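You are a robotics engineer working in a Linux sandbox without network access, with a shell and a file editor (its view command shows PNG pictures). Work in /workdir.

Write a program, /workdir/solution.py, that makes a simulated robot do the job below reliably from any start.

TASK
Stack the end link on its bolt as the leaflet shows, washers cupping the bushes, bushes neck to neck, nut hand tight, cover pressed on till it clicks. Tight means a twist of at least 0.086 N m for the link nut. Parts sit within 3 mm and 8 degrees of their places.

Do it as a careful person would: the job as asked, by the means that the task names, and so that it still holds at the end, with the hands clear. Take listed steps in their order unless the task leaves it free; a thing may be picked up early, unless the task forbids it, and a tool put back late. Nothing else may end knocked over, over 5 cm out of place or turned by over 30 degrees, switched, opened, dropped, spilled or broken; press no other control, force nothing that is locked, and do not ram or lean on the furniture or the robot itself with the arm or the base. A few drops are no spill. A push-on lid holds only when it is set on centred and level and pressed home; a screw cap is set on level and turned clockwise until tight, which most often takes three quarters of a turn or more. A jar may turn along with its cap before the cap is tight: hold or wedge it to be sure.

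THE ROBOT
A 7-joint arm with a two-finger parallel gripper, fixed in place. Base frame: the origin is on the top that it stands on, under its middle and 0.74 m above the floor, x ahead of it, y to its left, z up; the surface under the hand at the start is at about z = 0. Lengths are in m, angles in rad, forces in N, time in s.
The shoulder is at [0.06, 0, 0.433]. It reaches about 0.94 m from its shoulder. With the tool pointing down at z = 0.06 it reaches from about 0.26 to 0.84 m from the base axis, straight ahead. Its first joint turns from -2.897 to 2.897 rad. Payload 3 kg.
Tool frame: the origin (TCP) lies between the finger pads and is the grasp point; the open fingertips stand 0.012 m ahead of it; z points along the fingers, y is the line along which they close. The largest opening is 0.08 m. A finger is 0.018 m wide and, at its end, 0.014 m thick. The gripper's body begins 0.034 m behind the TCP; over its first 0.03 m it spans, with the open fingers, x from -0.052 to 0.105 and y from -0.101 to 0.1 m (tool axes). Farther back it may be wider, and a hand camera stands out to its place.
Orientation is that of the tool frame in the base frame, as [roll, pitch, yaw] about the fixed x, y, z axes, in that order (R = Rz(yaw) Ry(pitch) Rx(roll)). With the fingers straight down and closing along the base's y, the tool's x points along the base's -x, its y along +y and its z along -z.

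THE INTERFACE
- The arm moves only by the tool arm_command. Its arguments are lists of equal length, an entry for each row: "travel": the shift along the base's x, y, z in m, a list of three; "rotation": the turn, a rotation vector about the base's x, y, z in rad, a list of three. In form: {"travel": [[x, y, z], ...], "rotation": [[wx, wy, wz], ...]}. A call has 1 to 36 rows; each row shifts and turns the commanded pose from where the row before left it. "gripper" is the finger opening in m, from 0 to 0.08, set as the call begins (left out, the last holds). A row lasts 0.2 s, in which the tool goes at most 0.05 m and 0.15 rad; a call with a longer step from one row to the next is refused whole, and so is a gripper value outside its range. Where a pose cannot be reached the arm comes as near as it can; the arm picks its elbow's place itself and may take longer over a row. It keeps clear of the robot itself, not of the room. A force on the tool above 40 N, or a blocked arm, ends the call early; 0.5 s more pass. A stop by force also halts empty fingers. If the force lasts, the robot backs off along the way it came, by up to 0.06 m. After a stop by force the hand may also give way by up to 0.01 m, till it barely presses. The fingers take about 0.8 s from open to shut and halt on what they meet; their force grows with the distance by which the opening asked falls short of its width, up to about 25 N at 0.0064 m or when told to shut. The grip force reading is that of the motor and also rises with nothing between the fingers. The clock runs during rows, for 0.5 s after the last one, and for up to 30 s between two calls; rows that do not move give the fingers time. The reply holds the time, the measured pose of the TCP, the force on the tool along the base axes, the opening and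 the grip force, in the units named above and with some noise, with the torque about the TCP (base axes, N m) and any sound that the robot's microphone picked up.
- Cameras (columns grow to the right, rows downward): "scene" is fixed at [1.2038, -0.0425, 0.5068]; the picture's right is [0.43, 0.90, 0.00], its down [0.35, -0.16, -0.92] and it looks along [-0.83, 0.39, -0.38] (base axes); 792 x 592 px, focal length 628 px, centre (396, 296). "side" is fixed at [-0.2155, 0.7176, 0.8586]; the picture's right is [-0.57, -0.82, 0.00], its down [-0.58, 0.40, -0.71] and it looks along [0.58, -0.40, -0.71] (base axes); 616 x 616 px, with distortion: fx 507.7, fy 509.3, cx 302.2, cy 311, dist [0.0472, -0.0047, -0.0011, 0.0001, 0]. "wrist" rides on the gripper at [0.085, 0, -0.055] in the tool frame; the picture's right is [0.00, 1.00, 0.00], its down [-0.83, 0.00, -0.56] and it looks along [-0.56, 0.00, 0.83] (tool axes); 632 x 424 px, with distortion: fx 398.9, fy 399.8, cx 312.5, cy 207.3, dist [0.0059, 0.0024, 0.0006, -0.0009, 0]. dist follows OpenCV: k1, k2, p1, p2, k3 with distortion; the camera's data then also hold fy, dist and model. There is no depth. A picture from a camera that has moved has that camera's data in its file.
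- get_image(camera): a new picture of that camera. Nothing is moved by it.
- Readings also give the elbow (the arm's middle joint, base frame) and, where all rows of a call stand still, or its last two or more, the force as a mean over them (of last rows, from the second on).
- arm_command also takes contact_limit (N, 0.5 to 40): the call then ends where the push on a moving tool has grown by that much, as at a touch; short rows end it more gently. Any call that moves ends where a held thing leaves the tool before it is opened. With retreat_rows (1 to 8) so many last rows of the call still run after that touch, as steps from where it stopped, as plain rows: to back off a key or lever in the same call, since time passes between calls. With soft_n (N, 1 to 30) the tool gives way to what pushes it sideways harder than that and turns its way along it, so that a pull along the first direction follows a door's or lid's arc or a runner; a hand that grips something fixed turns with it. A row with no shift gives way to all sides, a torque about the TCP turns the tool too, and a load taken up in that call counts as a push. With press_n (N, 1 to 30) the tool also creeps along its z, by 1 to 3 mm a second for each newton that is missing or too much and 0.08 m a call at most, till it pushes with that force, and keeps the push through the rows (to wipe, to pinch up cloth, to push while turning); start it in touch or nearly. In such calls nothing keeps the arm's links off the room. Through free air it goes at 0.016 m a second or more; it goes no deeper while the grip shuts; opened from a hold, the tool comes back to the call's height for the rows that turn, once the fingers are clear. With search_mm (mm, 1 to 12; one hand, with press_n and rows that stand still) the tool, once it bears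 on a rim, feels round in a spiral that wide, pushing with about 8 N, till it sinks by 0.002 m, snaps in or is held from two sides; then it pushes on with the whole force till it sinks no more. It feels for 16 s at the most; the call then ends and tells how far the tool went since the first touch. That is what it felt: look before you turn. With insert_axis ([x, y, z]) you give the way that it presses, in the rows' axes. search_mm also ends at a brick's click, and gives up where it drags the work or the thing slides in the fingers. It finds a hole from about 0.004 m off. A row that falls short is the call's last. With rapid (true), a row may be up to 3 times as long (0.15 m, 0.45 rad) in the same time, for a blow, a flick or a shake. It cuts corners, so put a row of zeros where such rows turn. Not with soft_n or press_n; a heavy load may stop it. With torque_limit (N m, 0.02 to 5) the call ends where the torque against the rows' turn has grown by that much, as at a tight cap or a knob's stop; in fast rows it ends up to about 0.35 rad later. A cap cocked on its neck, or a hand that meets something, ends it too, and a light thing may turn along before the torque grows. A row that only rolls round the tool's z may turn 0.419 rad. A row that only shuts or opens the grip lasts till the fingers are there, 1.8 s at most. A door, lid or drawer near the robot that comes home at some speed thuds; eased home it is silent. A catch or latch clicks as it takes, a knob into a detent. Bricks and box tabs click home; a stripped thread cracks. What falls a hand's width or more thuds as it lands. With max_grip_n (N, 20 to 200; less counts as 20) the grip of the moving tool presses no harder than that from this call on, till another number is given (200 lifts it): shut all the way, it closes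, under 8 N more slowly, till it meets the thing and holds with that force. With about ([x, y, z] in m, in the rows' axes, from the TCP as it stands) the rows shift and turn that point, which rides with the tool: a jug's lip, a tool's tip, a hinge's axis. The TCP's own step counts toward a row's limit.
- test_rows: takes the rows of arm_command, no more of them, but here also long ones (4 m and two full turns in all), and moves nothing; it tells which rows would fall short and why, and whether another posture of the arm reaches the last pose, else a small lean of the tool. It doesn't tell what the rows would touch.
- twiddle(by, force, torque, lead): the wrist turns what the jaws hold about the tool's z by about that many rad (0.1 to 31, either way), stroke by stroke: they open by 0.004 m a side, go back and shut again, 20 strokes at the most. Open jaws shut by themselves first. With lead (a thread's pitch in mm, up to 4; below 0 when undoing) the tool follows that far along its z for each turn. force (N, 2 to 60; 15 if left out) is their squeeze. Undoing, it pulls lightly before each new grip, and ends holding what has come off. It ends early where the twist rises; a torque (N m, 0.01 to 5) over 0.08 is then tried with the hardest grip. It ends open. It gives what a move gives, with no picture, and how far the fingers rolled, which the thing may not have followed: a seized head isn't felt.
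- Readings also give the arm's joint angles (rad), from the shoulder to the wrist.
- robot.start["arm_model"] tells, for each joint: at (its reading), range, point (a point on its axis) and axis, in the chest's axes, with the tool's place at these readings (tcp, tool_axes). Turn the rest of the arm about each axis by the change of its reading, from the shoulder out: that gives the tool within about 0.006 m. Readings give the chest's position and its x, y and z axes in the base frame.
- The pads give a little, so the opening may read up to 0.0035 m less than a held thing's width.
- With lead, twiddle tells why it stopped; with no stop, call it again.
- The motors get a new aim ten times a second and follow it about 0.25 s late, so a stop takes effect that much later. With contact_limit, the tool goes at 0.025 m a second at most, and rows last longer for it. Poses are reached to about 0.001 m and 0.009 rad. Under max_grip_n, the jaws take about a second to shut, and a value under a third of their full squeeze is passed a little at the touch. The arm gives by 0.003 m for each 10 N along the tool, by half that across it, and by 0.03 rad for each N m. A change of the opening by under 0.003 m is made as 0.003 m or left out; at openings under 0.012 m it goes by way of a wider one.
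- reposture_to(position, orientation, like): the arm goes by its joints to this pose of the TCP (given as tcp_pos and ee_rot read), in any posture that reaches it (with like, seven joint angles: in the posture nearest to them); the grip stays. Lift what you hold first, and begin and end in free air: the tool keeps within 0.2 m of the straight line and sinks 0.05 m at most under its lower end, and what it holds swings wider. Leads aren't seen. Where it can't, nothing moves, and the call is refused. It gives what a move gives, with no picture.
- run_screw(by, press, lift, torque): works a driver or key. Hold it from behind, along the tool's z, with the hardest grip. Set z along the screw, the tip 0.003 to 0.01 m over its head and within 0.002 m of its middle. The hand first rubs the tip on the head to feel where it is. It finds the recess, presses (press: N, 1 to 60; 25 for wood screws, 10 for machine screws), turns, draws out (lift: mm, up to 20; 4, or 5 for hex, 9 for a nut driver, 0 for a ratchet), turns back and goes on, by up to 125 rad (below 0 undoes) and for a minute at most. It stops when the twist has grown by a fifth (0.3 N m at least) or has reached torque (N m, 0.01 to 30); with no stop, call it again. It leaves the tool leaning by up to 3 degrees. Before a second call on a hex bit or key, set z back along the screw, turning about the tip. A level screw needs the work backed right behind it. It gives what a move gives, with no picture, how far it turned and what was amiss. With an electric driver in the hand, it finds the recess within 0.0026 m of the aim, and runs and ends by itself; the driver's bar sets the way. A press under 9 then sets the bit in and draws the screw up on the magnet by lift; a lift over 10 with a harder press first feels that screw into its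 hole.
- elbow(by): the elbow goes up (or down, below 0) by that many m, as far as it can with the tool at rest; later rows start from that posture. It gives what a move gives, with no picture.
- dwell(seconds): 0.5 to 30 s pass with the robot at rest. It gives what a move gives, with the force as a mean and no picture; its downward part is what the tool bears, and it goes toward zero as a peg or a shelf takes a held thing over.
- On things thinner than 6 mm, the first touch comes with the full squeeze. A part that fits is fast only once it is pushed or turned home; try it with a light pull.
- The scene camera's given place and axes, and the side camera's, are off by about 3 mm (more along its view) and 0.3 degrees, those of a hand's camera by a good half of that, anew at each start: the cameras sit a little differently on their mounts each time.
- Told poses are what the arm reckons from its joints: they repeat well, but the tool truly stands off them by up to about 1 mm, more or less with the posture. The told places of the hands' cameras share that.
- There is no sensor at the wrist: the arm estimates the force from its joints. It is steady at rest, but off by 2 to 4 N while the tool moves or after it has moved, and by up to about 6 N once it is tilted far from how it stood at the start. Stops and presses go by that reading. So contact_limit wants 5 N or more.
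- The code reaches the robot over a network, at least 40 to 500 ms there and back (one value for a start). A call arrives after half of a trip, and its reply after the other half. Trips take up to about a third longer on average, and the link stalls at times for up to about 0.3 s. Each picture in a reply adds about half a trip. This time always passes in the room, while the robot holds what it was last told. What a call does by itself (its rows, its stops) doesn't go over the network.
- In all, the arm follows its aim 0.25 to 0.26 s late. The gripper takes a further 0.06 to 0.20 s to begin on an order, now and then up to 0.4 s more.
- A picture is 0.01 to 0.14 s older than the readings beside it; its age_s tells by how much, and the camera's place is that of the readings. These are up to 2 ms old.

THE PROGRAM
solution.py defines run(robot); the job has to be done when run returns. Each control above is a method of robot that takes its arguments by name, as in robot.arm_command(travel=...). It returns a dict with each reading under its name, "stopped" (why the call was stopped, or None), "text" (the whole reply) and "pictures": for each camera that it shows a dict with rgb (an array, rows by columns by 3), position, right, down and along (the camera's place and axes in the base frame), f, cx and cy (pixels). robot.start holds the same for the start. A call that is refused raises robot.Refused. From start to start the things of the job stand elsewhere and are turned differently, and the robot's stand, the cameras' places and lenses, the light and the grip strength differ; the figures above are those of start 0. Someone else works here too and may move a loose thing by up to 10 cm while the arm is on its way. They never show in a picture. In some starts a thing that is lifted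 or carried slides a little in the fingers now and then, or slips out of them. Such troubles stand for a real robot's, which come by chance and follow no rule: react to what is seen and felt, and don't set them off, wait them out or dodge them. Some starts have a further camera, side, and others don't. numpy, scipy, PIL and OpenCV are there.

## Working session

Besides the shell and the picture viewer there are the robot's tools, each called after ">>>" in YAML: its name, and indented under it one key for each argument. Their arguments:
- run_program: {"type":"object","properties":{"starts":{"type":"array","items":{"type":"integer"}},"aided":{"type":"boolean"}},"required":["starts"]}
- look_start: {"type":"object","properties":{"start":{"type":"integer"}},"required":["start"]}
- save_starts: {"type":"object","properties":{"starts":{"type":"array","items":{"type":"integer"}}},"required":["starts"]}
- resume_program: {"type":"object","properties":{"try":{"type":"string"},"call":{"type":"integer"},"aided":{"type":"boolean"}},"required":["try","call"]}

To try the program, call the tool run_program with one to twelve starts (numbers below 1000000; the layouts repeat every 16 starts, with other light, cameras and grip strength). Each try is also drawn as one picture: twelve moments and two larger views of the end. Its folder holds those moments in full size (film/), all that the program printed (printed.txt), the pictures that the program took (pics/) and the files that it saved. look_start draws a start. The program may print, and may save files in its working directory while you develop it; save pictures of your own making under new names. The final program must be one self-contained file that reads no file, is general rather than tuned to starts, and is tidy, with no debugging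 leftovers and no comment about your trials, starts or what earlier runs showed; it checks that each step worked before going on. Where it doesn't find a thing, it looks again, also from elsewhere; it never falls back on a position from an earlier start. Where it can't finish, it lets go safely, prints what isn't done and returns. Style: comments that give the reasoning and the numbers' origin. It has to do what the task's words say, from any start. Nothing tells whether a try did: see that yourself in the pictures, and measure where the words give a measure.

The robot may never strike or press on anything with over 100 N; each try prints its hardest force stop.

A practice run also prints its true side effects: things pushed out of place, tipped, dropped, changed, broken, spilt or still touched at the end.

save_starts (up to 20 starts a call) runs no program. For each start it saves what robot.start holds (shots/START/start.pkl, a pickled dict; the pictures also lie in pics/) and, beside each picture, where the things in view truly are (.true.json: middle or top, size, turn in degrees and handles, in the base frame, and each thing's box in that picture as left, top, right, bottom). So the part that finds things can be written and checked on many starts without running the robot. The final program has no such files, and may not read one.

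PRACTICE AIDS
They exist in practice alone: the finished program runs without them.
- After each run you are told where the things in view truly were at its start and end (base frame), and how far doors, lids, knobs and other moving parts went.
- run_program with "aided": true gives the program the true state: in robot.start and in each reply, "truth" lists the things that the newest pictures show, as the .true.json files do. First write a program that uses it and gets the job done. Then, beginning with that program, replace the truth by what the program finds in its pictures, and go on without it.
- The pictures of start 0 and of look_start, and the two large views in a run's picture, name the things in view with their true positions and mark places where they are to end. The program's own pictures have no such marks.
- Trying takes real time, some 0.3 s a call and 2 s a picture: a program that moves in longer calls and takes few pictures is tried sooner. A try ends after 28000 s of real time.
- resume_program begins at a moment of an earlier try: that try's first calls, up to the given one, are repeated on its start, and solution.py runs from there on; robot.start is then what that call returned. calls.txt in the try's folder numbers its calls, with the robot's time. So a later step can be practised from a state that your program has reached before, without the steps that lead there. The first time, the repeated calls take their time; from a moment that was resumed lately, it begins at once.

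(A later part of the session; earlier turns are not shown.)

```bash
cd /workdir; cat dev/src/60_job.py
```

```text
# ---------------------------------------------------------------- the job

ALL_ROUND = (-1.8, -0.9, 0.0, 0.9, 1.8, 2.7, 3.5)   # twists that show everything about the hand
TOUCH = 6.0      # N; the force reading wanders by up to 4 N
PITCH = 1.5      # mm, the bolt's thread
TORQUE = 0.15    # N m; well over the 0.086 that counts as tight, as the arm only estimates it
NUT_GRIP = 0.0153   # the TCP over the nut's foot: the fingertips, 0.012 m ahead, just clear its flange


class Setback(Exception):
    """A step went wrong; another try may mend it."""


class Hold:
    """A part in the fingers: its middle and its axes in the tool frame, and which way its axis is to point."""

    def __init__(self, part, way, arm):
        self.shape = part.shape
        self.offset, axes = (part.position - arm.position) @ arm.axes * [1, 0, 1], arm.axes.T @ part.axes
        # The pads centre it and lay its axis along them.
        self.axes = swing(axes[:, 2], unit(axes[:, 2] * [1, 0, 1])) @ axes
        self.way = way or np.sign(tool_axes(0.0, level_lean(self.axes[:, 2], 0))[2] @ self.axes[:, 2])

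    @property
    def top(self):
        return self.way * self.axes[:, 2]

    @property
    def level(self):
        return level_lean(self.top, 1)

    @property
    def foot(self):
        return self.offset - self.top * self.shape.height / 2

    def measure(self, view):
        """Find it in this picture, as it may have slid along the pads or turned between them."""
        tcp, tool = view.hand

        def fit(position, axes, reaches):
            return Fit([view], self.shape, position, [1.5 * MM, 0.4 * MM, 1.5 * MM, 0, 0.05, 0.1 * (self.shape is NUT)],
                       axes, frame=tool, pivot=tcp, reaches=reaches)

        stayed = [fit(tcp + tool @ self.offset, tool @ self.axes @ spin, (3, 3, 2, 2)) for spin in self.shape.spins]
        slid = [fit(tcp + tool @ (turn([0, angle, 0]) @ self.offset + [x, 0, z]), tool @ turn([0, angle, 0]) @ self.axes, (8, 5, 3))
                for x, z, angle in grid(MM * np.array([-4, 0, 4]), MM * np.array([-6, -2, 2, 6, 10]), [-0.3, -0.15, 0, 0.15, 0.3])]
        slid = [fit(rough.position, rough.axes, (3, 3, 2, 2)) for rough in sorted(slid, key=lambda rough: -rough.merit)[:3]]
        best = max(stayed + slid, key=lambda found: found.merit + 0.1 * (found in stayed))
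        log("hold", self.offset * 1000, "change", ((best.position - tcp) @ tool - self.offset) * 1000, spin_between(self.axes, tool.T @ best.axes), "%.2f %.2f stayed %.2f" % (best.score, best.merit, stayed[0].merit))  #D
        self.offset, self.axes = (best.position - tcp) @ tool, tool.T @ best.axes


class Job:
    def __init__(self, robot):
        self.arm, self.bench = Arm(robot), None
        self.route, self.hold = None, None   # the route that the hand is out on, and what it holds
        self.last_seen = None                # where the part in work was before it went missing
        self.at_bolt = False                 # whether that part has been over the bolt
        self.threaded = False                # and whether it was felt to go on
        self.reason = "it took too many tries"

    # ---- looking round

    def sweep(self, position):
        views = []
        for twist in ALL_ROUND[::1 if self.arm.reply["joint angles"][6] > -0.8 else -1]:
            try:
                self.arm.reposture(position, twist)
            except self.arm.robot.Refused:
                continue
            views.append(self.arm.look())
        return views

    def find_bolt(self):
        arm, views = self.arm, []
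        for place in [arm.position] + [at_height(SHOULDER, 0.42) + 0.45 * heading(angle) for angle in (0.0, 1.0, -1.0)]:
            views = views[-7:] + self.sweep(place)
            arm.wood = wood_colour(views)
            for view in views:
                view.classify(arm.wood)
            bolt = find_bolt(views)
            if bolt is not None:
                return bolt, views
        raise Setback("the bolt was not found")

    def set_up(self):
        """Find the bolt, calibrate the wrist camera on it and survey the table."""
        arm = self.arm
        bolt, far = self.find_bolt()
        near = []
        # The mount's error turns with the hand and the bolt doesn't, so views from all round tell them
        # apart. Views from beside the bolt fix the camera's distance, and leaning ones its height.
        for k, twist in enumerate(ALL_ROUND[::-1]):
            arm.reposture(at_height(bolt, HUB), twist)
            near.append(arm.look())
            axes = tool_axes(bearing(bolt) + twist, -0.5 * (k % 2))
            arm.go(at_height(bolt, 0.23) + (0.04 if k % 4 < 2 else -0.04) * axes[:, 1], axes)
            near.append(arm.look())
            arm.go(at_height(bolt, HUB))
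        views = far[-7:] + near
        # The camera's told place also stands off the TCP's by a millimetre or so along the base's axes.
        arm.camera_shift = np.linalg.lstsq(np.concatenate([np.c_[np.eye(3), view.hand[1]] for view in near]),
                                           np.concatenate([view.told_eye - view.hand[0] for view in near]), rcond=None)[0][:3]
        for view in views:
            view.told_eye -= arm.camera_shift
        bolt = find_bolt(near)
        if bolt is None:
            raise Setback("the bolt was lost from view")
        fit = Fit(near, BOLT, at_height(bolt, BOLT_TOP / 2), [5 * MM, 5 * MM, MM, 0, 0, 0],
                  reaches=(14, 8, 5, 3, 2), mount_spread=[2 * MM] * 3 + [0.0035] * 3)
        log("calibration", fit.position * 1000, fit.mount * 1000, fit.score, arm.camera_shift * 1000)  #D
        if fit.score < 0.35:
            raise Setback("the camera could not be calibrated on the bolt")
        arm.mount = fit.mount
        for view in views:
            view.correct(arm.mount)
        self.bench = Bench(views, at_height(fit.position, 0))

    def look_for(self, shape):
        """Survey again from over the bolt, then from round about, till no part of this shape is missing."""
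        bench = self.bench
        self.rise()
        middle = self.sweep(at_height(bench.bolt, HUB))
        bench.survey(middle, shape)
        around = [bench.bolt + 0.17 * heading(bearing(bench.bolt) + angle) for angle in (0.0, np.pi / 2, -np.pi / 2, np.pi)]
        for place in around if self.last_seen is None else [self.last_seen] + around:
            if not bench.misses(shape):
                break
            reach = np.clip(np.linalg.norm(place[:2] - SHOULDER[:2]), 0.33, 0.66)   # what the arm has at this height
            bench.survey(middle + self.sweep(at_height(SHOULDER, HUB) + reach * heading(bearing(place))), shape)

    # ---- moving

    def check(self, moved, what):
        """Raise if the part that should be held is gone, or if a move was stopped."""
        arm, hold = self.arm, self.hold
        # The nut reads up to 4 mm wider across its corners or its flange.
        if hold and not -3 * MM < arm.opening - hold.shape.width < 4.5 * MM:
            self.hold, self.last_seen = None, arm.position
            arm.stand(2, gripper=hold.shape.width + PLAY)
            raise Setback(f"the {hold.shape.name} slipped out {what}")
        if not moved:
            raise Setback(f"the arm was stopped {what}")

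    def move(self, poses, what, **options):
        """Follow the poses. The force reading may end a call for nothing, so a first stop isn't final."""
        arm = self.arm
        if not arm.follow(poses, **options):
            self.check(True, what)
            nearest = np.argmin([np.linalg.norm(point - arm.position) for point, _ in poses])
            self.check(arm.follow(poses[nearest:], step=0.004, contact_limit=8), what)
        self.check(True, what)

    def travel(self, poses, gaps, what):
        """Briskly where the way is clear by 0.015 m, else slowly and stopping at a touch."""
        tight = np.minimum(gaps, np.r_[gaps[0], gaps[:-1]]) < 0.015
        for stretch in np.split(np.arange(len(poses)), np.nonzero(np.diff(tight))[0] + 1):
            self.move([poses[k] for k in stretch], what, **(dict(step=0.005, contact_limit=8) if tight[stretch[0]] else {}))

    def set_out(self, route, what, **options):
        """Go along a route to over its goal."""
        arm = self.arm
        self.withdraw()
        if np.linalg.norm(spin_between(arm.aim[1], route.poses[0][1])) > 0.1:
            self.rise()
            arm.reposture(at_height(self.bench.bolt, HUB + 0.05 * abs(route.first_lean)), route.twist, route.first_lean)
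            self.check(True, what)
        if not arm.reaches(route.poses + [(route.goal, route.axes)]):
            raise Setback(f"the arm would fall short {what}")
        self.move(route.poses[:1], what, **options)
        self.route = route
        self.travel(route.poses[1:], route.gaps[1:], what)

    def withdraw(self):
        """Straight up, and back along the route to over the bolt."""
        arm, route = self.arm, self.route
        if route:
            hover = route.poses[-1][0]
            if arm.position[2] < hover[2] - 0.005:
                self.move([(at_height(arm.aim[0], hover[2]), arm.aim[1])], "going up", step=0.005, contact_limit=15)
            last = np.argmin([np.linalg.norm(point - arm.position) for point, _ in route.poses])
            self.travel(route.poses[last::-1], route.gaps[last::-1], "on the way to the bolt")
            self.route = None

    def rise(self):
        self.withdraw()
        self.move([(at_height(self.arm.aim[0], HUB), self.arm.aim[1])], "over the bolt")

    def let_go(self):
        self.check(True, "before it was let go")
        self.arm.stand(2, gripper=self.hold.shape.width + PLAY)
        self.hold = None

    # ---- taking a part

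    def inspect(self, part, views):
        """Measure the part with one more picture."""
        bench = self.bench
        views.append(self.arm.look())
        if len(views) == 1:
            bench.update(views)   # someone may have moved this part, or put another one next to it
        before = part.position  #D
        if len(views) < 3:
            part.measure(views, 3 * MM, (16, 8, 4, 3, 2), any_way=part.merit < 1.3 or not part.upright)
        else:
            part.measure(views, 2 * MM, (4, 3, 2))
        part.rate(views[:2])   # in the last picture the fingers hide the wood round it
        log("look", len(views), part.shape.name, part.position * 1000, (part.position - before) * 1000, part.axes[:, 2], "%.2f %.2f" % (part.score, part.merit))  #D
        if part not in bench.parts or part.trust < 0.9 or part.is_gone(views[-1]):
            bench.forget(part)
            raise Setback(f"no {part.shape.name} is where one was seen")

    def take(self, part, way):
        """Come down round the part, measuring it on the way, and grip it."""
        arm, bench, name, views = self.arm, self.bench, part.shape.name, []
        self.last_seen, route = part.position, plan_grasp(arm.chain, bench, part, way)
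        if route is None:
            bench.forget(part)
            raise Setback(f"the {name} can't be reached")
        log("plan", name, way, part.position, "twist %.1f lean %.2f gap %.0f" % (route.twist, route.lean, route.gap * 1000), (route.gaps * 1000).round()[-7:], arm.reply["time"])  #D
        part.bad_routes.append((route.twist, route.lean))   # till it has proved good
        self.set_out(route, f"on the way to the {name}", gripper=part.shape.width + PLAY)
        self.inspect(part, views)
        self.move([(grasp_point(part, route.lean) + 0.05 * UP, route.axes)], f"over the {name}", step=0.005, contact_limit=8)
        self.inspect(part, views)
        part.inspected = True
        part.bad_routes.pop()

        # Now its pose is sure, and the plan is made again.
        if part.top(way)[2] < -0.5 and bench.choose(part.shape, way) is not part:
            raise Setback(f"this {name} lies upside down")
        route = plan_grasp(arm.chain, bench, part, way, current=route)
        if route: log("replan twist %.1f lean %.2f gap %.0f" % (route.twist, route.lean, route.gap * 1000))  #D
        if route is None or route.lean != self.route.lean or abs(route.twist - self.route.twist) > 0.55:
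            raise Setback(f"the {name} has to be taken another way")
        self.route = route
        part.bad_routes.append((route.twist, route.lean))
        self.move([(route.goal + 0.05 * UP, route.axes), (route.goal, route.axes)], f"going down to the {name}", step=0.005, contact_limit=TOUCH)
        self.inspect(part, views)
        arm.settle(grasp_point(part, route.lean))
        if part.position[2] + part.shape.grip * part.axes[2, 2] < part.floor + 0.0055:
            # A washer that lies flat is lower than the fingertips, so they feel for its floor.
            arm.go(arm.aim[0] - 0.006 * UP, step=0.0005, contact_limit=5)
        self.hold = Hold(part, way, arm)
        arm.stand(2, gripper=0.0)
        log("gripped", arm.opening, arm.reply["grip_force"], self.hold.offset * 1000, "level %.2f" % self.hold.level, arm.reply["ft_force"])  #D
        arm.look(covers=[])  #D
        bench.parts.remove(part)
        self.check(True, "of the closing fingers")
        self.withdraw()

    def put_down(self):
        """Set the held part on bare table, turned toward the right way up as far as the hand can."""
        arm, hold = self.arm, self.hold
        for lean in put_down_lean(hold.shape, hold.level) * np.array([1, 0.9, 0.7, 0]):
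            under = -np.min((hold.offset + hold.shape.corners @ hold.axes.T) @ tool_axes(0.0, lean)[2])
            route = plan_put_down(arm.chain, self.bench, hold.shape, lean, under)
            if route:
                log("put down", route.goal, "twist %.1f lean %.2f level %.2f gap %.0f" % (route.twist, lean, hold.level, route.gap * 1000))  #D
                self.set_out(route, "on the way to put it down")
                arm.go(route.goal, step=0.005, contact_limit=TOUCH)
                self.let_go()
                arm.look()  #D
                self.last_seen = route.goal
                return
        raise Setback(f"there is no room to put the {hold.shape.name} down")

    # ---- putting it on the bolt

    def carry_to_bolt(self):
        """Bring the held part over the bolt, upright; False if it can't be held so."""
        arm, hold = self.arm, self.hold
        twist = (np.arctan2(arm.axes[0, 1], arm.axes[1, 1]) + bearing(arm.position)) * -1
        route = fits_bolt(hold.shape, hold.level) and plan_to_bolt(
            arm.chain, self.bench, hold.shape, hold.level, (twist + 2.3) % (2 * np.pi) - 2.3, np.pi * (hold.shape is NUT))
        if route:
            self.at_bolt = True
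            self.set_out(route, "over the bolt")
        return bool(route)

    def set_on_tip(self, depth, enough):
        """Lower the held part's foot by depth past the bolt's tip; it has to get at least enough past it."""
        arm, hold, tip = self.arm, self.hold, at_height(self.bench.bolt, BOLT_TOP)

        def pose(foot):
            axes = swing(arm.aim[1] @ hold.top, UP) @ arm.aim[1]
            return foot - axes @ hold.foot, axes

        # The bores leave 0.7 mm of play, about as much as the measures err; if it stops, aim a little aside.
        for aside in 1.2 * MM * np.r_[np.zeros((2, 3)), heading(np.arange(0, 12, 2) * np.pi / 5)[:5]]:
            self.move([pose(tip + 0.025 * UP)], "over the bolt", step=0.02)
            hold.measure(arm.look(covers=[]))
            arm.settle(*pose(tip + aside + 0.004 * UP))
            arm.look(covers=[])  #D
            arm.go(*pose(tip + aside - depth * UP), step=0.0015, contact_limit=8)
            if hold.shape is COVER and (arm.position + arm.axes @ hold.foot)[2] > BOLT_TOP - enough:
                # It has only 0.5 mm of play round the nut's corners, so the hand feels for the way.
                arm.note(arm.robot.arm_command(travel=[[0, 0, 0]] * 3, rotation=[[0, 0, 0]] * 3, press_n=8, search_mm=2, insert_axis=[0, 0, -1]))
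                log("search", arm.reply["text"][:60], arm.reply["text"][-250:])  #D
            self.check(True, "at the bolt's tip")
            foot = arm.position + arm.axes @ hold.foot
            log("tip", (foot - tip) * 1000, arm.reply["ft_force"])  #D
            if foot[2] < BOLT_TOP - enough:
                return foot[2]
        raise Setback(f"the {hold.shape.name} would not go on the bolt")

    def slide_on(self, seat):
        """Thread a washer, bush or spacer on the bolt, and let it slide down to its seat."""
        arm = self.arm
        self.set_on_tip(0.013, 0.0075)
        goal = at_height(self.bench.bolt, seat + MM) - arm.aim[1] @ self.hold.foot
        # The palm, 0.034 m behind the TCP, can't pass the bolt's tip; a leaning finger's root could meet the stack.
        arm.go(at_height(goal, max(goal[2], BOLT_TOP - 0.026)), step=0.004, contact_limit=TOUCH)
        self.let_go()

    def start_nut(self, seat):
        """Set the nut on the thread, and make the first half turn without letting go."""
        arm, hold = self.arm, self.hold
        # It comes to rest on the thread's start, 1.5 mm under the tip.
        height = self.set_on_tip(0.005, 0.5 * MM)
        poses = [(at_height(self.bench.bolt, height - MM - PITCH * MM * angle / (2 * np.pi)) - turn(-angle * UP) @ arm.aim[1] @ hold.foot,
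                  turn(-angle * UP) @ arm.aim[1]) for angle in np.arange(0, np.pi, 0.13)]
        arm.follow(poses)
        self.let_go()
        self.route = None
        self.move([(at_height(arm.aim[0], TRANSIT), arm.aim[1])], "over the bolt", step=0.02)

    def set_cover(self, seat):
        """Lower the cover over the nut till it rests, 1.2 mm over its seat."""
        self.set_on_tip(BOLT_TOP - seat, 0.004)
        self.let_go()

    def find_on_bolt(self, shape, way, seat):
        """From over the bolt, with the hand upright: the height of this part's foot on it, or None."""
        arm, bolt = self.arm, self.bench.bolt
        route = plan_to_bolt(arm.chain, self.bench, shape, 0.0, self.route.twist if self.route else 0.8)
        if route is None:
            raise Setback("the hand has no room at the bolt")
        self.set_out(route, "over the bolt")
        views = []
        # A view from farther back sees the stack more from its side, which tells heights better.
        for back in (0.05, 0.0):
            self.move([(at_height(bolt, TRANSIT - 0.02) + back * route.axes[:, 0], route.axes)], "over the bolt", contact_limit=8)
            views.append(arm.look())
        heights = np.arange(seat, BOLT_TOP + 0.002, 0.003) + shape.height / 2
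        ways = [spin @ FLIP if way < 0 else spin for spin in shape.spins]
        fits = [Fit(views, shape, at_height(bolt, z), [0.5 * MM, 0.5 * MM, 1.5 * MM, 0, 0, 0.2 * (shape is NUT)], axes, reaches=(5, 3, 2))
                for z in heights for axes in ways]
        fit = max(fits, key=lambda fit: fit.merit + 0.2 * (fit.position[2] < heights[0] + 0.004))
        foot = fit.position[2] - shape.height / 2
        log("on bolt", shape.name, "%.1f" % ((foot - seat) * 1000), (fit.position - bolt)[:2] * 1000, "%.2f %.2f" % (fit.score, fit.merit), "first %.2f %.2f" % (fits[0].score, fits[0].merit))  #D
        # A part that is there has a merit of 1.3 or more; the one under it mostly has 0.6 in its stead, 1 at most.
        return foot if fit.merit > (0.8 if self.threaded else 1.15) else None

    def tighten(self, seat, foot):
        """Run the nut down till the twist rises with the nut on its seat."""
        arm = self.arm
        # A call makes about three turns, and the nut needs six or seven.
        for _ in range(6):
            arm.settle(at_height(self.bench.bolt, foot + NUT_GRIP))
            reply = arm.note(arm.robot.twiddle(by=20, force=15, torque=TORQUE, lead=PITCH))
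            log("twiddle", reply["text"][:130], reply["text"][-330:])  #D
            felt = arm.position[2] - NUT_GRIP
            foot = self.find_on_bolt(NUT, 1, seat) or felt
            if "twist" in str(reply["stopped"]) and foot < seat + 2.5 * MM:
                return
        raise Setback("the nut would not get tight")

    def press_home(self, seat):
        """Press the cover with the shut fingertips, harder each time, till it clicks."""
        arm = self.arm
        touch = at_height(self.bench.bolt, seat + COVER.height + 0.012)
        arm.stand(2, gripper=0.0)
        arm.settle(touch + 0.006 * UP)
        # The arm gives 0.003 m for each 10 N, and it stops itself at 40 N.
        for force in (12, 18, 24, 30, 36, 40):
            if "snap" not in arm.heard:
                arm.go(touch - 0.0003 * force * UP, step=0.001)
                log("press", force, arm.position[2], arm.reply["ft_force"])  #D
        arm.go(touch + 0.02 * UP, step=0.01)
        if "snap" not in arm.heard:
            raise Setback("the cover would not click")

    def finish(self, shape, way, seat):
        """Bring home the part that is on the bolt; False if it isn't there."""
        foot = self.find_on_bolt(shape, way, seat)
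        if foot is None:
            return False
        if shape is NUT:
            self.tighten(seat, foot)
        elif shape is COVER:
            self.press_home(seat)
        elif foot > seat + 0.005:
            raise Setback(f"the {shape.name} is stuck on the bolt")
        self.bench.wanted.remove(shape)
        self.bench.stack_top = seat + shape.height
        return True

    def add(self, shape, way, seat):
        """Get one part onto the stack, whatever happens to it on the way."""
        bench, self.at_bolt = self.bench, False
        for _ in range(16):
            NOTE.update(shape=shape.name, seat=seat)  #D
            try:
                if self.hold:
                    self.put_down()
                if self.at_bolt and self.finish(shape, way, seat):
                    return
                self.at_bolt = self.threaded = False
                if bench.misses(shape):
                    self.look_for(shape)
                part = bench.choose(shape, way)
                if part is None:
                    raise Setback(f"no {shape.name} was found")
                self.take(part, way)
                if self.carry_to_bolt():
                    {NUT: self.start_nut, COVER: self.set_cover}.get(shape, self.slide_on)(seat)
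                    self.threaded = True
            except (Setback, self.arm.robot.Refused) as setback:
                log("SETBACK", setback, self.arm.reply["time"])  #D
                self.reason = setback
        raise Setback(self.reason)

    def leave(self):
        """Empty the hand, and take it clear of the work."""
        for step in (self.put_down, self.lower_and_open, self.rise):
            try:
                if self.hold or step == self.rise:
                    step()
            except (Setback, self.arm.robot.Refused) as setback:
                print("While leaving:", setback)

    def lower_and_open(self):
        """The last resort: down until the held part or the hand touches something, and let go there."""
        self.arm.go(at_height(self.arm.aim[0], 0.015), step=0.005, contact_limit=TOUCH)
        self.let_go()


def run(robot):
    job, done = Job(robot), 0
    try:
        job.set_up()
        for step in STACK:
            job.add(*step)
            done += 1
        print("Done: the link is stacked, the nut is tight and the cover has clicked.")
    except (Setback, robot.Refused) as setback:
        print(f"Not done, because {setback}. Still to go on the bolt:", ", ".join(shape.name for shape, _, _ in STACK[done:]))
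    finally:
        job.leave()
        job.arm.look()  #D
```

```bash
cd /workdir; cat dev/rec.py dev/hook_drop.py dev/off.py dev/lg.py dev/sh.py; ls runs; df -h /workdir | tail -1
```

```text
# ---- development only: record pictures
import pickle
SHOTS = []
_look = Arm.look
def _rec_look(self, covers=None):
    v = _look(self, covers)
    import sys
    SHOTS.append(dict(pic=dict(rgb=cv2.imencode('.png', v.rgb)[1], position=v.told_eye, right=v.told_axes[0], down=v.told_axes[1], along=v.told_axes[2], f=v.matrix[0,0], fy=v.matrix[1,1], cx=v.matrix[0,2], cy=v.matrix[1,2], dist=v.dist),
        tcp=self.position, axes=self.axes, op=self.opening, q=self.reply['joint angles'], mount=self.mount, wood=self.wood, covers=covers, time=self.reply['time'], truth=self.reply.get('truth'), tag=sys._getframe(1).f_code.co_name, note=dict(NOTE)))
    return v
NOTE = {}
Arm.look = _rec_look
_run = run
def run(robot):
    try:
        _run(robot)
    finally:
        pickle.dump(SHOTS, open('shots.pkl', 'wb'))
np.set_printoptions(precision=3, suppress=True, linewidth=250)
_LOG = open('log.txt', 'w')
def log(*a):
    print('[%d]' % len(SHOTS), *[np.round(x, 2 if np.abs(x).max() > 0.9 else 3) if isinstance(x, np.ndarray) else str(x).replace('\n', ' | ') for x in a], file=_LOG, flush=True)


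# ---- development only: drop each part once on its way, and probe the nut's torque
_take, _add, _tighten = Job.take, Job.add, Job.tighten
DROPS = [0]
DROP_SHAPES = (WASHER, BUSH, SPACER, NUT, COVER)
def _add2(self, shape, way, seat):
    DROPS[0] = int(shape in DROP_SHAPES)
    _add(self, shape, way, seat)
_withdraw = Job.withdraw
def _withdraw2(self):
    if self.hold and DROPS[0] and self.route:
        DROPS[0] -= 1
        arm, route = self.arm, self.route
        rng = np.random.default_rng(int(arm.reply['time'] * 10))
        k = int(rng.integers(3, 11))
        arm.go(*route.poses[-1], step=0.005)
        arm.follow(route.poses[:k - 1:-1])
        axes = arm.aim[1]
        arm.go(arm.aim[0], turn(axes[:, 1] * rng.uniform(-0.3, 0.3) + axes[:, 0] * rng.uniform(-0.2, 0.2)) @ axes)
        arm.go(route.poses[k - 1][0], axes, gripper=0.05)
        log("DROP", arm.position)
        arm.stand(4, gripper=0.0)
        self.check(True, "by the hook")
    _withdraw(self)
def _tighten2(self, seat, foot):
    _tighten(self, seat, foot)
    if not PROBE: return
    arm = self.arm
    arm.settle(at_height(self.bench.bolt, seat + NUT_GRIP))
    arm.stand(6, gripper=0.0)
    a0, out = arm.axes, []
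    for k in range(14):
        arm.go(arm.aim[0], turn(-0.02 * UP) @ arm.aim[1]); arm.stand(2)
        out.append((round(spin_between(a0, arm.axes)[2], 3), arm.reply['torque'][2], arm.opening))
        if abs(out[-1][1] - out[0][1]) > 0.22: break
    log("PROBE", [tuple(map(float, o)) for o in out])
    arm.stand(3, gripper=0.03); arm.go(at_height(arm.aim[0], 0.23))
PROBE = False
Job.add, Job.withdraw, Job.tighten = _add2, _withdraw2, _tighten2
import sys,time,glob,pickle; sys.path.insert(0,'/workdir/dev'); from tru import *; from mos import mosaic
for _f in sorted(glob.glob('/workdir/dev/src/*.py')): exec(compile(open(_f).read(),_f,'exec'))
np.set_printoptions(precision=3,suppress=True,linewidth=200)
def view_of(s,wood=None,mount=None):
    p=dict(s['pic']); p['rgb']=cv2.imdecode(p['rgb'],1)
    cov=s['covers'] if s['covers'] is not None else finger_corners(s['op'])
    v=View(p,[s['tcp']+c@s['axes'].T for c in cov]); v.correct(s['mount'] if mount is None else mount)
    w=s['wood'] if wood is None else wood
    if w is not None: v.classify(w)
    v.s=s; return v
def bgr(v): return np.ascontiguousarray(v.rgb[...,::-1])
def load(run): return pickle.load(open(glob.glob(f'/workdir/runs/{run}')[0]+'/shots.pkl','rb'))
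def crop(v,p,half=40,k=4,pts=(),cols=((0,0,255),(0,255,0),(255,0,255))):
    c=np.round(v.project(p)).astype(int); im=cv2.copyMakeBorder(bgr(v),300,300,300,300,0); c=np.clip(c,-200,[830,620])
    im=cv2.resize(im[c[1]+300-half:c[1]+300+half,c[0]+300-half:c[0]+300+half],None,fx=k,fy=k,interpolation=cv2.INTER_CUBIC)
    for P,col in zip(pts,cols):
        for q in P: cv2.circle(im,tuple(np.round(((q-c+half+0.5)*k-0.5)).astype(int).tolist()),1,col,-1)
    return im
LEAF={0:[(.343,.54,-1),(.734,.586,-12)],2:[(.738,-.106,-135),(.425,-.338,-130)],3:[(.387,.029,0),(.737,.054,1)],4:[(.847,.012,-131),(.558,-.286,-131)],5:[(.329,.51,1),(.815,.428,2)],7:[(.74,-.102,-137),(.467,-.376,-140)],8:[(.483,-.588,180),(.077,-.574,143)],9:[(.39,.491,-1),(.833,.497,10)],10:[(.323,.507,-5),(.814,.507,-26)],11:[(.778,.083,-126),(.494,-.28,-157)],13:[(.187,.6,2),(.63,.603,2)]}
def log(*a): pass
import sys,re,glob
def nums(s): return [float(x) for x in re.findall(r'-?\d+\.?\d*',s)]
for pat in sys.argv[1:]:
  for d in sorted(glob.glob('/workdir/runs/'+pat)):
    print('==',d.split('/')[-1]); part=''; prev=None
    for l in open(d+'/log.txt'):
        l=re.sub(r' +',' ',l.strip()); w=l.split(' '); k=w[1]; show=True
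        if k=='plan': part=w[2]; show=float(re.search(r'gap (-?\d+)',l)[1])<4 or abs(float(re.search(r'lean (\S+)',l)[1]))>0.5; l=l[:l.rindex('[')]
        elif k=='look': n=nums(l); show=n[-1]<1.15 or n[-2]<0.5 or max(map(abs,n[5:8]))>(5 if n[1]==1 else 2.2) or abs(n[10])<1
        elif k in('replan','calibration','survey','twiddle') or k in ('washer','bush','nut','cover','spacer'): show=k=='replan' and float(w[-1])<3
        elif k=='gripped': show=False if abs(float(w[2])-dict(washer=.0305,bush=.0292,spacer=.019,nut=.0164,cover=.025)[part])<0.001 else True
        elif k=='hold': n=nums(l); show=max(map(abs,n[4:7]))>1.2 or abs(n[8])>0.06
        elif k=='tip': show=nums(l)[3]>-10 and not(part=='nut' and -2.5<nums(l)[3]<-0.8)
        elif k=='on': n=nums(l); show=n[5]<1.3 or abs(n[1])>1.5 and w[3]!='nut'
        elif k=='reply': show=not(' thud None' in l and 'slide' and nums(l)[4]<160) and not('changed by as much' in l and part in('nut','cover') and nums(l)[4]>170); l=l.replace('stopped in row','row').replace('; the commanded pose is now the measured one','').replace('the force on the tool changed by as much as was asked; the commanded pose now lies on the ro','TOUCH')
        elif k=='press': show=False; last=l
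        if k=='reply' and ' thud None' in l or 'by the hook' in l or k=='gone': show=False
        if k=='look' and abs(n[10])<1 and n[1]!=2 and n[-1]>1.15: show=False
        if show and (k,l[-60:-8])!=prev: print(' ',part[:1],re.sub(r'\[ ','[',l)[:150])
        if show: prev=(k,l[-60:-8])
exec(open('/workdir/dev/off.py').read())
S=load(sys.argv[1]); ims=[]
for i in map(int,sys.argv[2:]):
    im=cv2.resize(bgr(view_of(S[i])),None,fx=.66,fy=.66,interpolation=cv2.INTER_AREA); cv2.putText(im,'%d %s'%(i,S[i]['tag']),(4,14),0,.5,(0,255,255)); ims.append(im)
ims+= [ims[0]*0]*(-len(ims)%3)
cv2.imwrite('/workdir/dev/o.png',np.vstack([np.hstack(ims[k:k+3]) for k in range(0,len(ims),3)]))
002_start0
003_start0
004_start0
005_start0
006_start0
007_start0
008_start0
009_start17
009_start18
009_start19
009_start20
009_start22
009_start24
009_start25
009_start26
009_start27
009_start28
009_start30
009_start31
010_start32
010_start34
010_start35
010_start36
010_start37
010_start39
010_start40
010_start41
010_start42
010_start43
010_start45
010_start47
011_start48
011_start51
011_start53
011_start55
012_start64
012_start67
012_start69
012_start71
013_start66
013_start68
013_start72
013_start73
013_start74
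013_start75
/dev/vda        252G  5.0G   77G   7% /
```

```bash
cd /workdir; python3 dev/lg.py '013*68' | head -70 | cut -c1-150
```

```text
== 013_start68
  w [25] DROP [0.754 0.237 0.231]
  w [32] plan washer 1 [0.823 0.152 -0.001] twist -0.9 lean 0.20 gap 3 
  w [35] reply 180.7 [820.3 151.9 13.6] None row 11: the force on the tool changed by as much as was asked; the commanded pose now lies on the r [0.0,
  b [44] DROP [0.631 0.11 0.229]
  b [53] reply 333.6 [651.6 99.7 33. ] None row 11: the arm was blocked (forearm on something outside); the commanded pose is now the measured [0.0, -
  b [53] reply 336.4 [651.6 99.5 33.5] None row 5: the arm was blocked (forearm on something outside); the commanded pose is now the measured o [0.3, 
  b [53] SETBACK the arm was stopped going down to the bush 336.4
  b [55] reply 363.4 [652.6 97.9 21. ] None row 11: the arm was blocked [-0.3, 0.5, 0.8] 0.0402
  b [55] reply 364.6 [653.8 98.4 21.3] None row 2: the arm was blocked (forearm on something outside); the commanded pose is now the measured o [-0.9,
  b [55] SETBACK the arm was stopped going down to the bush 364.6
  b [64] new cover [0.389 0.064 0.009] 0.82 0.93
  b [67] DROP [0.496 0.072 0.251]
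  b [75] look 1 bush [391.02 -27.82 5.03] [0.79 -1.59 -2.53] [0. 0. 1.] 0.12 0.60
  b [75] SETBACK no bush is where one was seen 525.6
  w [129] DROP [0.611 0.186 0.251]
  w [139] reply 899.0 [599.7 254.2 12.2] None row 9: TOUCH [0.5, 0.0, 0.1] 0.0413
  w [142] reply 924.5 [560.4 149.1 153. ] None row 7: TOUCH [0.3, 0.8, 1.3] 0.0304
  s [148] DROP [0.392 0.047 0.213]
  s [163] look 1 spacer [369.21 7.82 6.86] [0.633 0.286 -0.743] [0.508 0.855 0.105] 0.90 0.99
  s [164] look 2 spacer [368.57 6.87 8.99] [-0.64 -0.95 2.13] [0.511 0.858 0.052] 0.90 1.04
  s [164] SETBACK the spacer has to be taken another way 1062.0
  s [164] plan spacer 0 [0.369 0.007 0.009] twist 1.0 lean -0.90 gap 38 
  s [166] look 2 spacer [368.3 7.05 6.54] [-0.14 -0.23 -2.13] [0.515 0.857 0.002] 0.40 1.36
  w [176] DROP [0.673 0.217 0.251]
  w [186] reply 1267.6 [687.2 209.8 13.1] None row 11: the force on the tool changed by as much as was asked; the commanded pose now lies on the r [0.
  b [235] reply 1504.2 [654.8 99.2 21. ] None row 11: the arm was blocked [-1.2, -1.5, 1.6] 0.0417
  b [235] reply 1505.8 [658.7 99.8 22.7] None row 2: the arm was blocked (forearm on something outside); the commanded pose is now the measured o [-1.
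  b [235] SETBACK the arm was stopped going down to the bush 1505.8
  b [279] reply 1704.1 [652.9 99.7 33.2] None row 11: the arm was blocked [0.4, -1.3, -3.2] 0.0417
  b [279] reply 1705.8 [652.9 98.4 21.6] None row 5: the arm was blocked (forearm on something outside); the commanded pose is now the measured o [0.0
  b [279] SETBACK the arm was stopped going down to the bush 1705.8
  b [323] reply 1892.6 [651.9 99.3 33.6] None row 11: the arm was blocked (forearm on something outside); the commanded pose is now the measured [-0.1
  b [323] reply 1894.4 [654.3 98.9 21.6] None row 5: the arm was blocked (forearm on something outside); the commanded pose is now the measured o [-0.
  b [323] SETBACK the arm was stopped going down to the bush 1894.4
  b [367] reply 2082.1 [653.1 97.9 21.5] None row 11: the arm was blocked [0.9, -3.9, 0.3] 0.0417
  b [367] reply 2084.1 [652.5 98.6 32.7] None row 2: the arm was blocked (forearm on something outside); the commanded pose is now the measured o [-1.
  b [367] SETBACK the arm was stopped going down to the bush 2084.1
  b [411] reply 2278.1 [652.3 98.2 21.1] None row 11: the arm was blocked (forearm on something outside); the commanded pose is now the measured [2.4,
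  b [411] reply 2279.3 [653.1 98.3 21.1] None row 2: the arm was blocked (forearm on something outside); the commanded pose is now the measured o [2.0
  b [411] SETBACK the arm was stopped going down to the bush 2279.3
  b [455] reply 2474.2 [654.3 98.7 21.2] None row 11: the arm was blocked [-0.5, -1.4, -0.4] 0.0417
  b [455] reply 2475.5 [656.7 99.3 22. ] None row 2: the arm was blocked [0.7, 0.6, -1.0] 0.0417
  b [455] SETBACK the arm was stopped going down to the bush 2475.5
  b [499] reply 2683.3 [654.8 99.4 21.6] None row 11: the arm was blocked (forearm on something outside); the commanded pose is now the measured [0.9,
  b [499] reply 2684.7 [656.6 99.8 22.2] None row 2: the arm was blocked (forearm on something outside); the commanded pose is now the measured o [-1.
  b [499] SETBACK the arm was stopped going down to the bush 2684.7
  b [545] DROP [0.653 0.099 0.229]
  b [589] SETBACK the bush has to be taken another way 3114.6
  b [635] put down [0.547 0.328 0.03 ] twist 2.8 lean -1.10 level -2.64 gap 34
  b [680] look 2 bush [555.77 333.19 14.24] [-0.16 -0.95 1.72] [0.97 0.24 0.02] 0.97 1.76
  b [680] SETBACK the bush has to be taken another way 3573.7
  b [724] look 2 bush [556.02 332.28 15.11] [0.311 -0.039 0.366] [0.97 0.24 0. ] 0.99 2.04
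  b [727] hold [1.46 -0. 2.54] change [0.32 0.09 1.66] [-0. -0.003 -0. ] 0.77 2.00 stayed 0.79
  b [772] SETBACK no bush was found 3966.1
  b [814] SETBACK no bush was found 4095.7
  b [856] SETBACK no bush was found 4226.5
  b [898] SETBACK no bush was found 4355.5
  b [940] SETBACK no bush was found 4487.4
  b [982] SETBACK no bush was found 4617.3
  b [1024] SETBACK no bush was found 4748.8
  b [1066] SETBACK no bush was found 4879.4
  b [1108] SETBACK no bush was found 5011.1
  b [1150] SETBACK no bush was found 5146.6
  b [1192] SETBACK no bush was found 5280.0
  b [1234] SETBACK no bush was found 5414.1
  b [1276] SETBACK no bush was found 5545.8
  b [1318] SETBACK no bush was found 5678.8
  b [1360] SETBACK no bush was found 5810.1
  b [1402] SETBACK no bush was found 5942.3
```

```bash
cd /workdir; python3 dev/lg.py '013*73' | head -70 | cut -c1-150
```

```text
== 013_start73
  w [25] DROP [0.448 0.272 0.25 ]
  b [44] DROP [0.579 0.267 0.251]
  b [140] DROP [0.606 0.23 0.25 ]
  w [193] reply 1022.0 [419.4 273.7 12.9] None row 9: TOUCH [-0.1, -1.2, -0.6] 0.0404
  w [194] DROP [0.443 0.265 0.25 ]
  w [204] reply 1114.1 [417.1 262.2 12.6] None row 8: TOUCH [-1.0, -0.8, -0.2] 0.0416
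  s [213] DROP [0.717 0.194 0.25 ]
  s [256] look 1 spacer [771.7 227.07 22.39] [0.39 6.98 -1.02] [0.26 0.96 0.09] 0.60 1.00
  s [257] look 2 spacer [775.94 234.62 11.93] [4.24 7.55 -10.46] [-0.29 -0.96 0.01] 0.87 1.61
  s [257] SETBACK the spacer has to be taken another way 1390.6
  s [259] look 2 spacer [776.71 236.14 9.44] [-0.055 -0.268 0.469] [0.28 0.96 0.03] 0.74 1.11
  s [259] replan twist 1.0 lean 0.30 gap -2
  s [260] gripped 0.018 41.9 [-12.15 -0. 10.94] level -1.27 [-0.8, 0.8, -1.0]
  s [262] hold [-12.15 -0. 10.94] change [2.35 -0.07 -0.83] [-0. 0.021 0. ] 0.53 1.67 stayed 1.67
  w [267] SETBACK this washer lies upside down 1489.7
  w [269] SETBACK this washer lies upside down 1509.0
  w [269] plan washer 1 [0.332 0.259 0.029] twist 0.9 lean 0.60 gap 19 
  w [270] look 1 washer [332.56 258.96 29.81] [0.235 0.173 0.842] [0. 0. -1.] 0.00 1.92
  w [271] look 2 washer [332.56 258.9 29.82] [0.001 -0.063 0.007] [0. 0. -1.] 0.41 2.02
  w [272] look 3 washer [332.54 259.09 29.68] [-0.019 0.186 -0.136] [0. 0. -1.] 0.41 2.03
  w [273] DROP [0.451 0.252 0.252]
  w [283] reply 1623.3 [407.9 231. 12.7] None row 10: the force on the tool changed by as much as was asked; the commanded pose now lies on the r [-0.
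  w [284] put down [0.472 0.079 0.053] twist 2.8 lean -1.50 level -3.14 gap 25
  w [284] SETBACK it found no way there; nothing moved 1635.4
  w [284] put down [0.472 0.079 0.053] twist 2.8 lean -1.50 level -3.14 gap 25
  w [284] SETBACK it found no way there; nothing moved 1636.7
  w [284] put down [0.472 0.079 0.053] twist 2.8 lean -1.50 level -3.14 gap 25
  w [284] SETBACK it found no way there; nothing moved 1638.1
  w [284] put down [0.472 0.079 0.053] twist 2.8 lean -1.50 level -3.14 gap 25
  w [284] SETBACK it found no way there; nothing moved 1639.5
  w [284] put down [0.472 0.079 0.053] twist 2.8 lean -1.50 level -3.14 gap 25
  w [284] SETBACK it found no way there; nothing moved 1640.8
  w [284] put down [0.472 0.079 0.053] twist 2.8 lean -1.50 level -3.14 gap 25
  w [284] SETBACK it found no way there; nothing moved 1642.1
  w [284] put down [0.472 0.079 0.053] twist 2.8 lean -1.50 level -3.14 gap 25
  w [284] SETBACK it found no way there; nothing moved 1643.4
  w [284] put down [0.472 0.079 0.053] twist 2.8 lean -1.50 level -3.14 gap 25
  w [284] SETBACK it found no way there; nothing moved 1644.8
  w [284] put down [0.472 0.079 0.053] twist 2.8 lean -1.50 level -3.14 gap 25
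  w [284] SETBACK it found no way there; nothing moved 1646.1
  w [284] put down [0.472 0.079 0.053] twist 2.8 lean -1.50 level -3.14 gap 25
  w [284] SETBACK it found no way there; nothing moved 1647.4
  w [284] put down [0.472 0.079 0.053] twist 2.8 lean -1.50 level -3.14 gap 25
  w [284] SETBACK it found no way there; nothing moved 1648.8
  w [284] put down [0.472 0.079 0.053] twist 2.8 lean -1.50 level -3.14 gap 25
  w [284] SETBACK it found no way there; nothing moved 1650.1
  w [284] put down [0.472 0.079 0.053] twist 2.8 lean -1.50 level -3.14 gap 25
  w [284] reply 1662.2 [499.3 240.1 144.6] None row 10: the force on the tool passed its limit at 40 N (the readings are from after the stop); the [-1
```

```bash
cd /workdir; sed -n '1,16p' runs/013_start68/log.txt | cut -c1-200; grep -n -E '^\[(5[0-9]|6[0-9]|7[0-7])\]' runs/013_start68/log.txt | cut -c1-230; echo; grep -E '^\[(72[0-9]|73[0-9])\]' runs/013_start68/log.txt | cut -c1-230; cat runs/013_start68/printed.txt | tail -5; ls runs/013_start68
```

```text
[21] calibration [559.26 148.4   89.29] [ 1.39  1.56  0.32  0.47 -1.32  2.62] 0.6630023634926128 [-1.49  0.49  0.59]
[21] survey [0.779 0.28  0.018] [[[0.639, -0.086], [0.916, 0.233]], [[0.433, -0.286], [0.554, -0.147]]]
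[21]     bush [0.469 0.048 0.008] [ 0.  0. -1.] 1.00 1.98
[21]     bush [ 0.39  -0.026  0.008] [ 0.  0. -1.] 1.00 1.96
[21]     bush [0.631 0.111 0.009] [0. 0. 1.] 1.00 1.95
[21]     bush [0.599 0.262 0.008] [0. 0. 1.] 1.00 1.90
[21]     washer [0.733 0.297 0.028] [ 0.  0. -1.] 0.98 1.72
[21]     washer [0.755 0.237 0.032] [0. 0. 1.] 1.00 1.67
[21]     spacer [0.392 0.047 0.023] [0. 0. 1.] 0.77 2.06
[21]     cover [0.45  0.199 0.007] [0. 0. 1.] 0.97 1.66
[21]     washer [0.819 0.328 0.031] [0. 0. 1.] 1.00 1.51
[21]     nut [ 0.525 -0.102  0.003] [0. 0. 1.] 1.00 1.48
[21]     washer [0.84  0.268 0.028] [ 0.  0. -1.] 0.93 1.58
[21] plan washer 1 [0.755 0.237 0.032] twist 1.1 lean 0.00 gap 18 [157. 145. 134. 126. 120. 112.  94.] 62.1
[22] look 1 washer [754.39 236.48  32.54] [-0.821 -0.374  0.752] [0. 0. 1.] 1.00 2.15
[23] look 2 washer [754.31 236.56  32.33] [-0.075  0.077 -0.214] [0. 0. 1.] 1.00 1.96
55:[51] survey [0.783 0.28  0.018] [[[0.641, -0.087], [0.919, 0.233]], [[0.798, 0.103], [0.92, 0.233]], [[0.395, -0.36], [0.55, -0.147]], [[0.642, -0.089], [0.912, 0.233]], [[0.401, -0.306], [0.555, -0.146]]]
56:[51]     bush [0.469 0.048 0.008] [ 0.  0. -1.] 1.00 1.98
57:[51]     bush [ 0.39  -0.026  0.008] [ 0.  0. -1.] 1.00 1.96
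58:[51]     bush [0.599 0.262 0.008] [0. 0. 1.] 1.00 1.90
59:[51]     bush [0.654 0.099 0.007] [ 0. -0.  1.] 1.00 1.74
60:[51]     washer [0.733 0.297 0.028] [ 0.  0. -1.] 0.98 1.72
61:[51]     spacer [0.392 0.047 0.023] [0. 0. 1.] 0.77 2.06
62:[51]     cover [0.45  0.199 0.007] [0. 0. 1.] 0.97 1.66
63:[51]     washer [0.819 0.328 0.031] [0. 0. 1.] 1.00 1.51
64:[51]     nut [ 0.525 -0.102  0.003] [0. 0. 1.] 1.00 1.48
65:[51]     washer [0.84  0.268 0.028] [ 0.  0. -1.] 0.93 1.58
66:[51] plan bush 1 [0.654 0.099 0.007] twist 0.4 lean 0.00 gap 15 [91. 78. 64. 45. 29. 22. 16.] 299.3
67:[52] look 1 bush [652.89  98.57   8.7 ] [-0.7   0.01  1.84] [ 0. -0.  1.] 1.00 2.06
68:[53] look 2 bush [652.47  98.28   9.74] [-0.43 -0.29  1.04] [ 0. -0.  1.] 1.00 2.09
69:[53] replan twist 0.4 lean 0.00 gap 15
70:[53] reply 333.6 [651.6  99.7  33. ] None stopped in row 11: the arm was blocked (forearm on something outside); the commanded pose is now the measured  [0.0, -1.5, -0.4] 0.0402
71:[53] reply 336.4 [651.6  99.5  33.5] None stopped in row 5: the arm was blocked (forearm on something outside); the commanded pose is now the measured o [0.3, -1.9, -2.0] 0.0402
72:[53] SETBACK the arm was stopped going down to the bush 336.4
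73:[53] plan bush 1 [0.652 0.098 0.01 ] twist 1.5 lean 0.00 gap 15 [91. 78. 67. 48. 34. 26. 22.] 336.4
74:[54] look 1 bush [652.81  98.13   9.48] [ 0.341 -0.148 -0.259] [ 0. -0.  1.] 0.99 2.13
75:[55] look 2 bush [652.87  97.68  10.55] [ 0.07 -0.44  1.07] [ 0. -0.  1.] 0.99 2.20
76:[55] replan twist 1.5 lean 0.00 gap 15
77:[55] reply 363.4 [652.6  97.9  21. ] None stopped in row 11: the arm was blocked; the commanded pose is now the measured one [-0.3, 0.5, 0.8] 0.0402
78:[55] reply 364.6 [653.8  98.4  21.3] None stopped in row 2: the arm was blocked (forearm on something outside); the commanded pose is now the measured o [-0.9, 0.8, 0.8] 0.0402
79:[55] SETBACK the arm was stopped going down to the bush 364.6
80:[55] plan bush 1 [0.599 0.262 0.008] twist 0.4 lean 0.00 gap 20 [109.  89.  69.  50.  37.  29.  26.] 364.6
81:[56] look 1 bush [598.43 260.97   8.98] [-0.08 -0.94  1.07] [0. 0. 1.] 1.00 2.00
82:[57] look 2 bush [598.34 261.19   8.56] [-0.09   0.225 -0.426] [0. 0. 1.] 1.00 1.90
83:[57] replan twist 0.4 lean 0.00 gap 20
84:[58] look 3 bush [598.11 260.94   8.98] [-0.226 -0.255  0.422] [0. 0. 1.] 1.00 1.95
85:[58] gripped 0.0296 24.1 [0.57 0.   5.82] level -0.00 [0.0, -0.7, 0.6]
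86:[60] hold [0.57 0.   5.82] change [-0.241 -0.216 -0.458] [-0.     0.001  0.   ] 0.77 2.14 stayed 2.14
87:[61] tip [ -0.1   -0.22 -12.37] [0.0, -1.2, 0.7]
88:[61] reply 421.4 [559.1 148.4 152.8] thud None [0.8, -3.0, 2.1] 0.0406
89:[63] on bolt bush 0.0 [ 0.104 -0.45 ] 0.80 1.66 first 0.80 1.66
90:[63] plan bush -1 [0.469 0.048 0.008] twist 0.6 lean 0.00 gap 23 [134. 121. 105.  91.  82.  77.  68.] 438.0
91:[64] new cover [0.389 0.064 0.009] 0.82 0.93
92:[64] look 1 bush [469.28  48.     9.84] [ 0.19 -0.09  1.91] [ 0.  0. -1.] 1.00 1.97
93:[65] look 2 bush [469.78  48.39   8.31] [ 0.5   0.39 -1.53] [ 0.  0. -1.] 1.00 1.91
94:[65] replan twist 0.6 lean 0.00 gap 24
95:[66] look 3 bush [469.11  47.85   9.59] [-0.67 -0.54  1.28] [ 0.  0. -1.] 1.00 1.82
96:[66] gripped 0.0296 24.5 [-0.03 -0.    5.51] level 0.01 [-0.1, 0.9, 0.4]
97:[67] reply 475.9 [496.   72.5 250.9] thud None [-0.8, -2.8, -0.2] 0.0499
98:[67] DROP [0.496 0.072 0.251]
99:[67] reply 479.5 [496.1  72.5 250.9] thud, thud None [-0.9, -2.7, -0.2] 0.0402
100:[67] SETBACK the bush slipped out by the hook 479.5
101:[74] gone cover [0.389 0.064 0.009] 1.29
102:[74] survey [0.783 0.28  0.018] [[[0.641, -0.087], [0.919, 0.233]], [[0.798, 0.103], [0.92, 0.233]], [[0.395, -0.36], [0.55, -0.147]], [[0.642, -0.089], [0.912, 0.233]], [[0.401, -0.306], [0.555, -0.146]], [[0.639, -0.085], [0
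103:[74]     bush [0.653 0.098 0.011] [ 0. -0.  1.] 0.99 2.20
104:[74]     bush [ 0.385 -0.043  0.005] [-0. -0. -1.] 1.00 1.98
105:[74]     bush [ 0.39  -0.026  0.008] [ 0.  0. -1.] 1.00 1.96
106:[74]     washer [0.733 0.297 0.028] [ 0.  0. -1.] 0.98 1.72
107:[74]     spacer [0.392 0.047 0.023] [0. 0. 1.] 0.77 2.06
108:[74]     cover [0.45  0.199 0.007] [0. 0. 1.] 0.97 1.66
109:[74]     washer [0.819 0.328 0.031] [0. 0. 1.] 1.00 1.51
110:[74]     nut [ 0.525 -0.102  0.003] [0. 0. 1.] 1.00 1.48
111:[74]     washer [0.84  0.268 0.028] [ 0.  0. -1.] 0.93 1.58
112:[74] plan bush -1 [ 0.39  -0.026  0.008] twist -1.8 lean 0.00 gap 5 [187. 174. 152. 132. 111.  92.  75.] 502.4
113:[75] look 1 bush [391.02 -27.82   5.03] [ 0.79 -1.59 -2.53] [0. 0. 1.] 0.12 0.60
114:[75] SETBACK no bush is where one was seen 525.6

[722] survey [0.783 0.28  0.018] [[[0.641, -0.087], [0.919, 0.233]], [[0.798, 0.103], [0.92, 0.233]], [[0.395, -0.36], [0.55, -0.147]], [[0.642, -0.089], [0.912, 0.233]], [[0.401, -0.306], [0.555, -0.146]], [[0.639, -0.085], [0.91
[722]     bush [0.556 0.333 0.014] [0.97 0.24 0.02] 0.97 1.76
[722]     cover [0.45  0.199 0.007] [0. 0. 1.] 0.97 1.66
[722]     nut [ 0.525 -0.102  0.003] [0. 0. 1.] 1.00 1.48
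[722]     washer [0.84  0.268 0.028] [ 0.  0. -1.] 0.93 1.58
[722] plan bush 1 [0.556 0.333 0.014] twist 2.8 lean 0.50 gap 38 [137. 122. 107.  95.  86.  82.  77.] 3734.1
[723] look 1 bush [555.71 332.32  14.75] [-0.067 -0.871  0.51 ] [0.97 0.24 0.01] 1.00 2.25
[724] look 2 bush [556.02 332.28  15.11] [ 0.311 -0.039  0.366] [0.97 0.24 0.  ] 0.99 2.04
[724] replan twist 2.8 lean 0.50 gap 37
[725] look 3 bush [555.87 332.3   14.97] [-0.151  0.022 -0.139] [0.97 0.24 0.  ] 0.99 1.95
[725] gripped 0.0293 23.9 [ 1.46 -0.    2.54] level -1.07 [-3.0, -0.2, 1.1]
[727] hold [ 1.46 -0.    2.54] change [0.32 0.09 1.66] [-0.    -0.003 -0.   ] 0.77 2.00 stayed 0.79
[728] tip [ -0.43  -0.59 -13.65] [4.1, 0.2, 2.6]
[730] on bolt bush -0.2 [ 0.504 -0.573] 0.64 1.76 first 0.63 1.75
[737] survey [0.783 0.28  0.018] [[[0.641, -0.087], [0.919, 0.233]], [[0.798, 0.103], [0.92, 0.233]], [[0.395, -0.36], [0.55, -0.147]], [[0.642, -0.089], [0.912, 0.233]], [[0.401, -0.306], [0.555, -0.146]], [[0.639, -0.085], [0.91
[737]     cover [0.45  0.199 0.007] [0. 0. 1.] 0.97 1.66
[737]     nut [ 0.525 -0.102  0.003] [0. 0. 1.] 1.00 1.48
[737]     washer [0.84  0.268 0.028] [ 0.  0. -1.] 0.93 1.58
Not done, because no bush was found. Still to go on the bolt: bush, washer, nut, cover
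calls.txt
film
film.png
log.txt
pics
printed.txt
shots.pkl
solution.py
```

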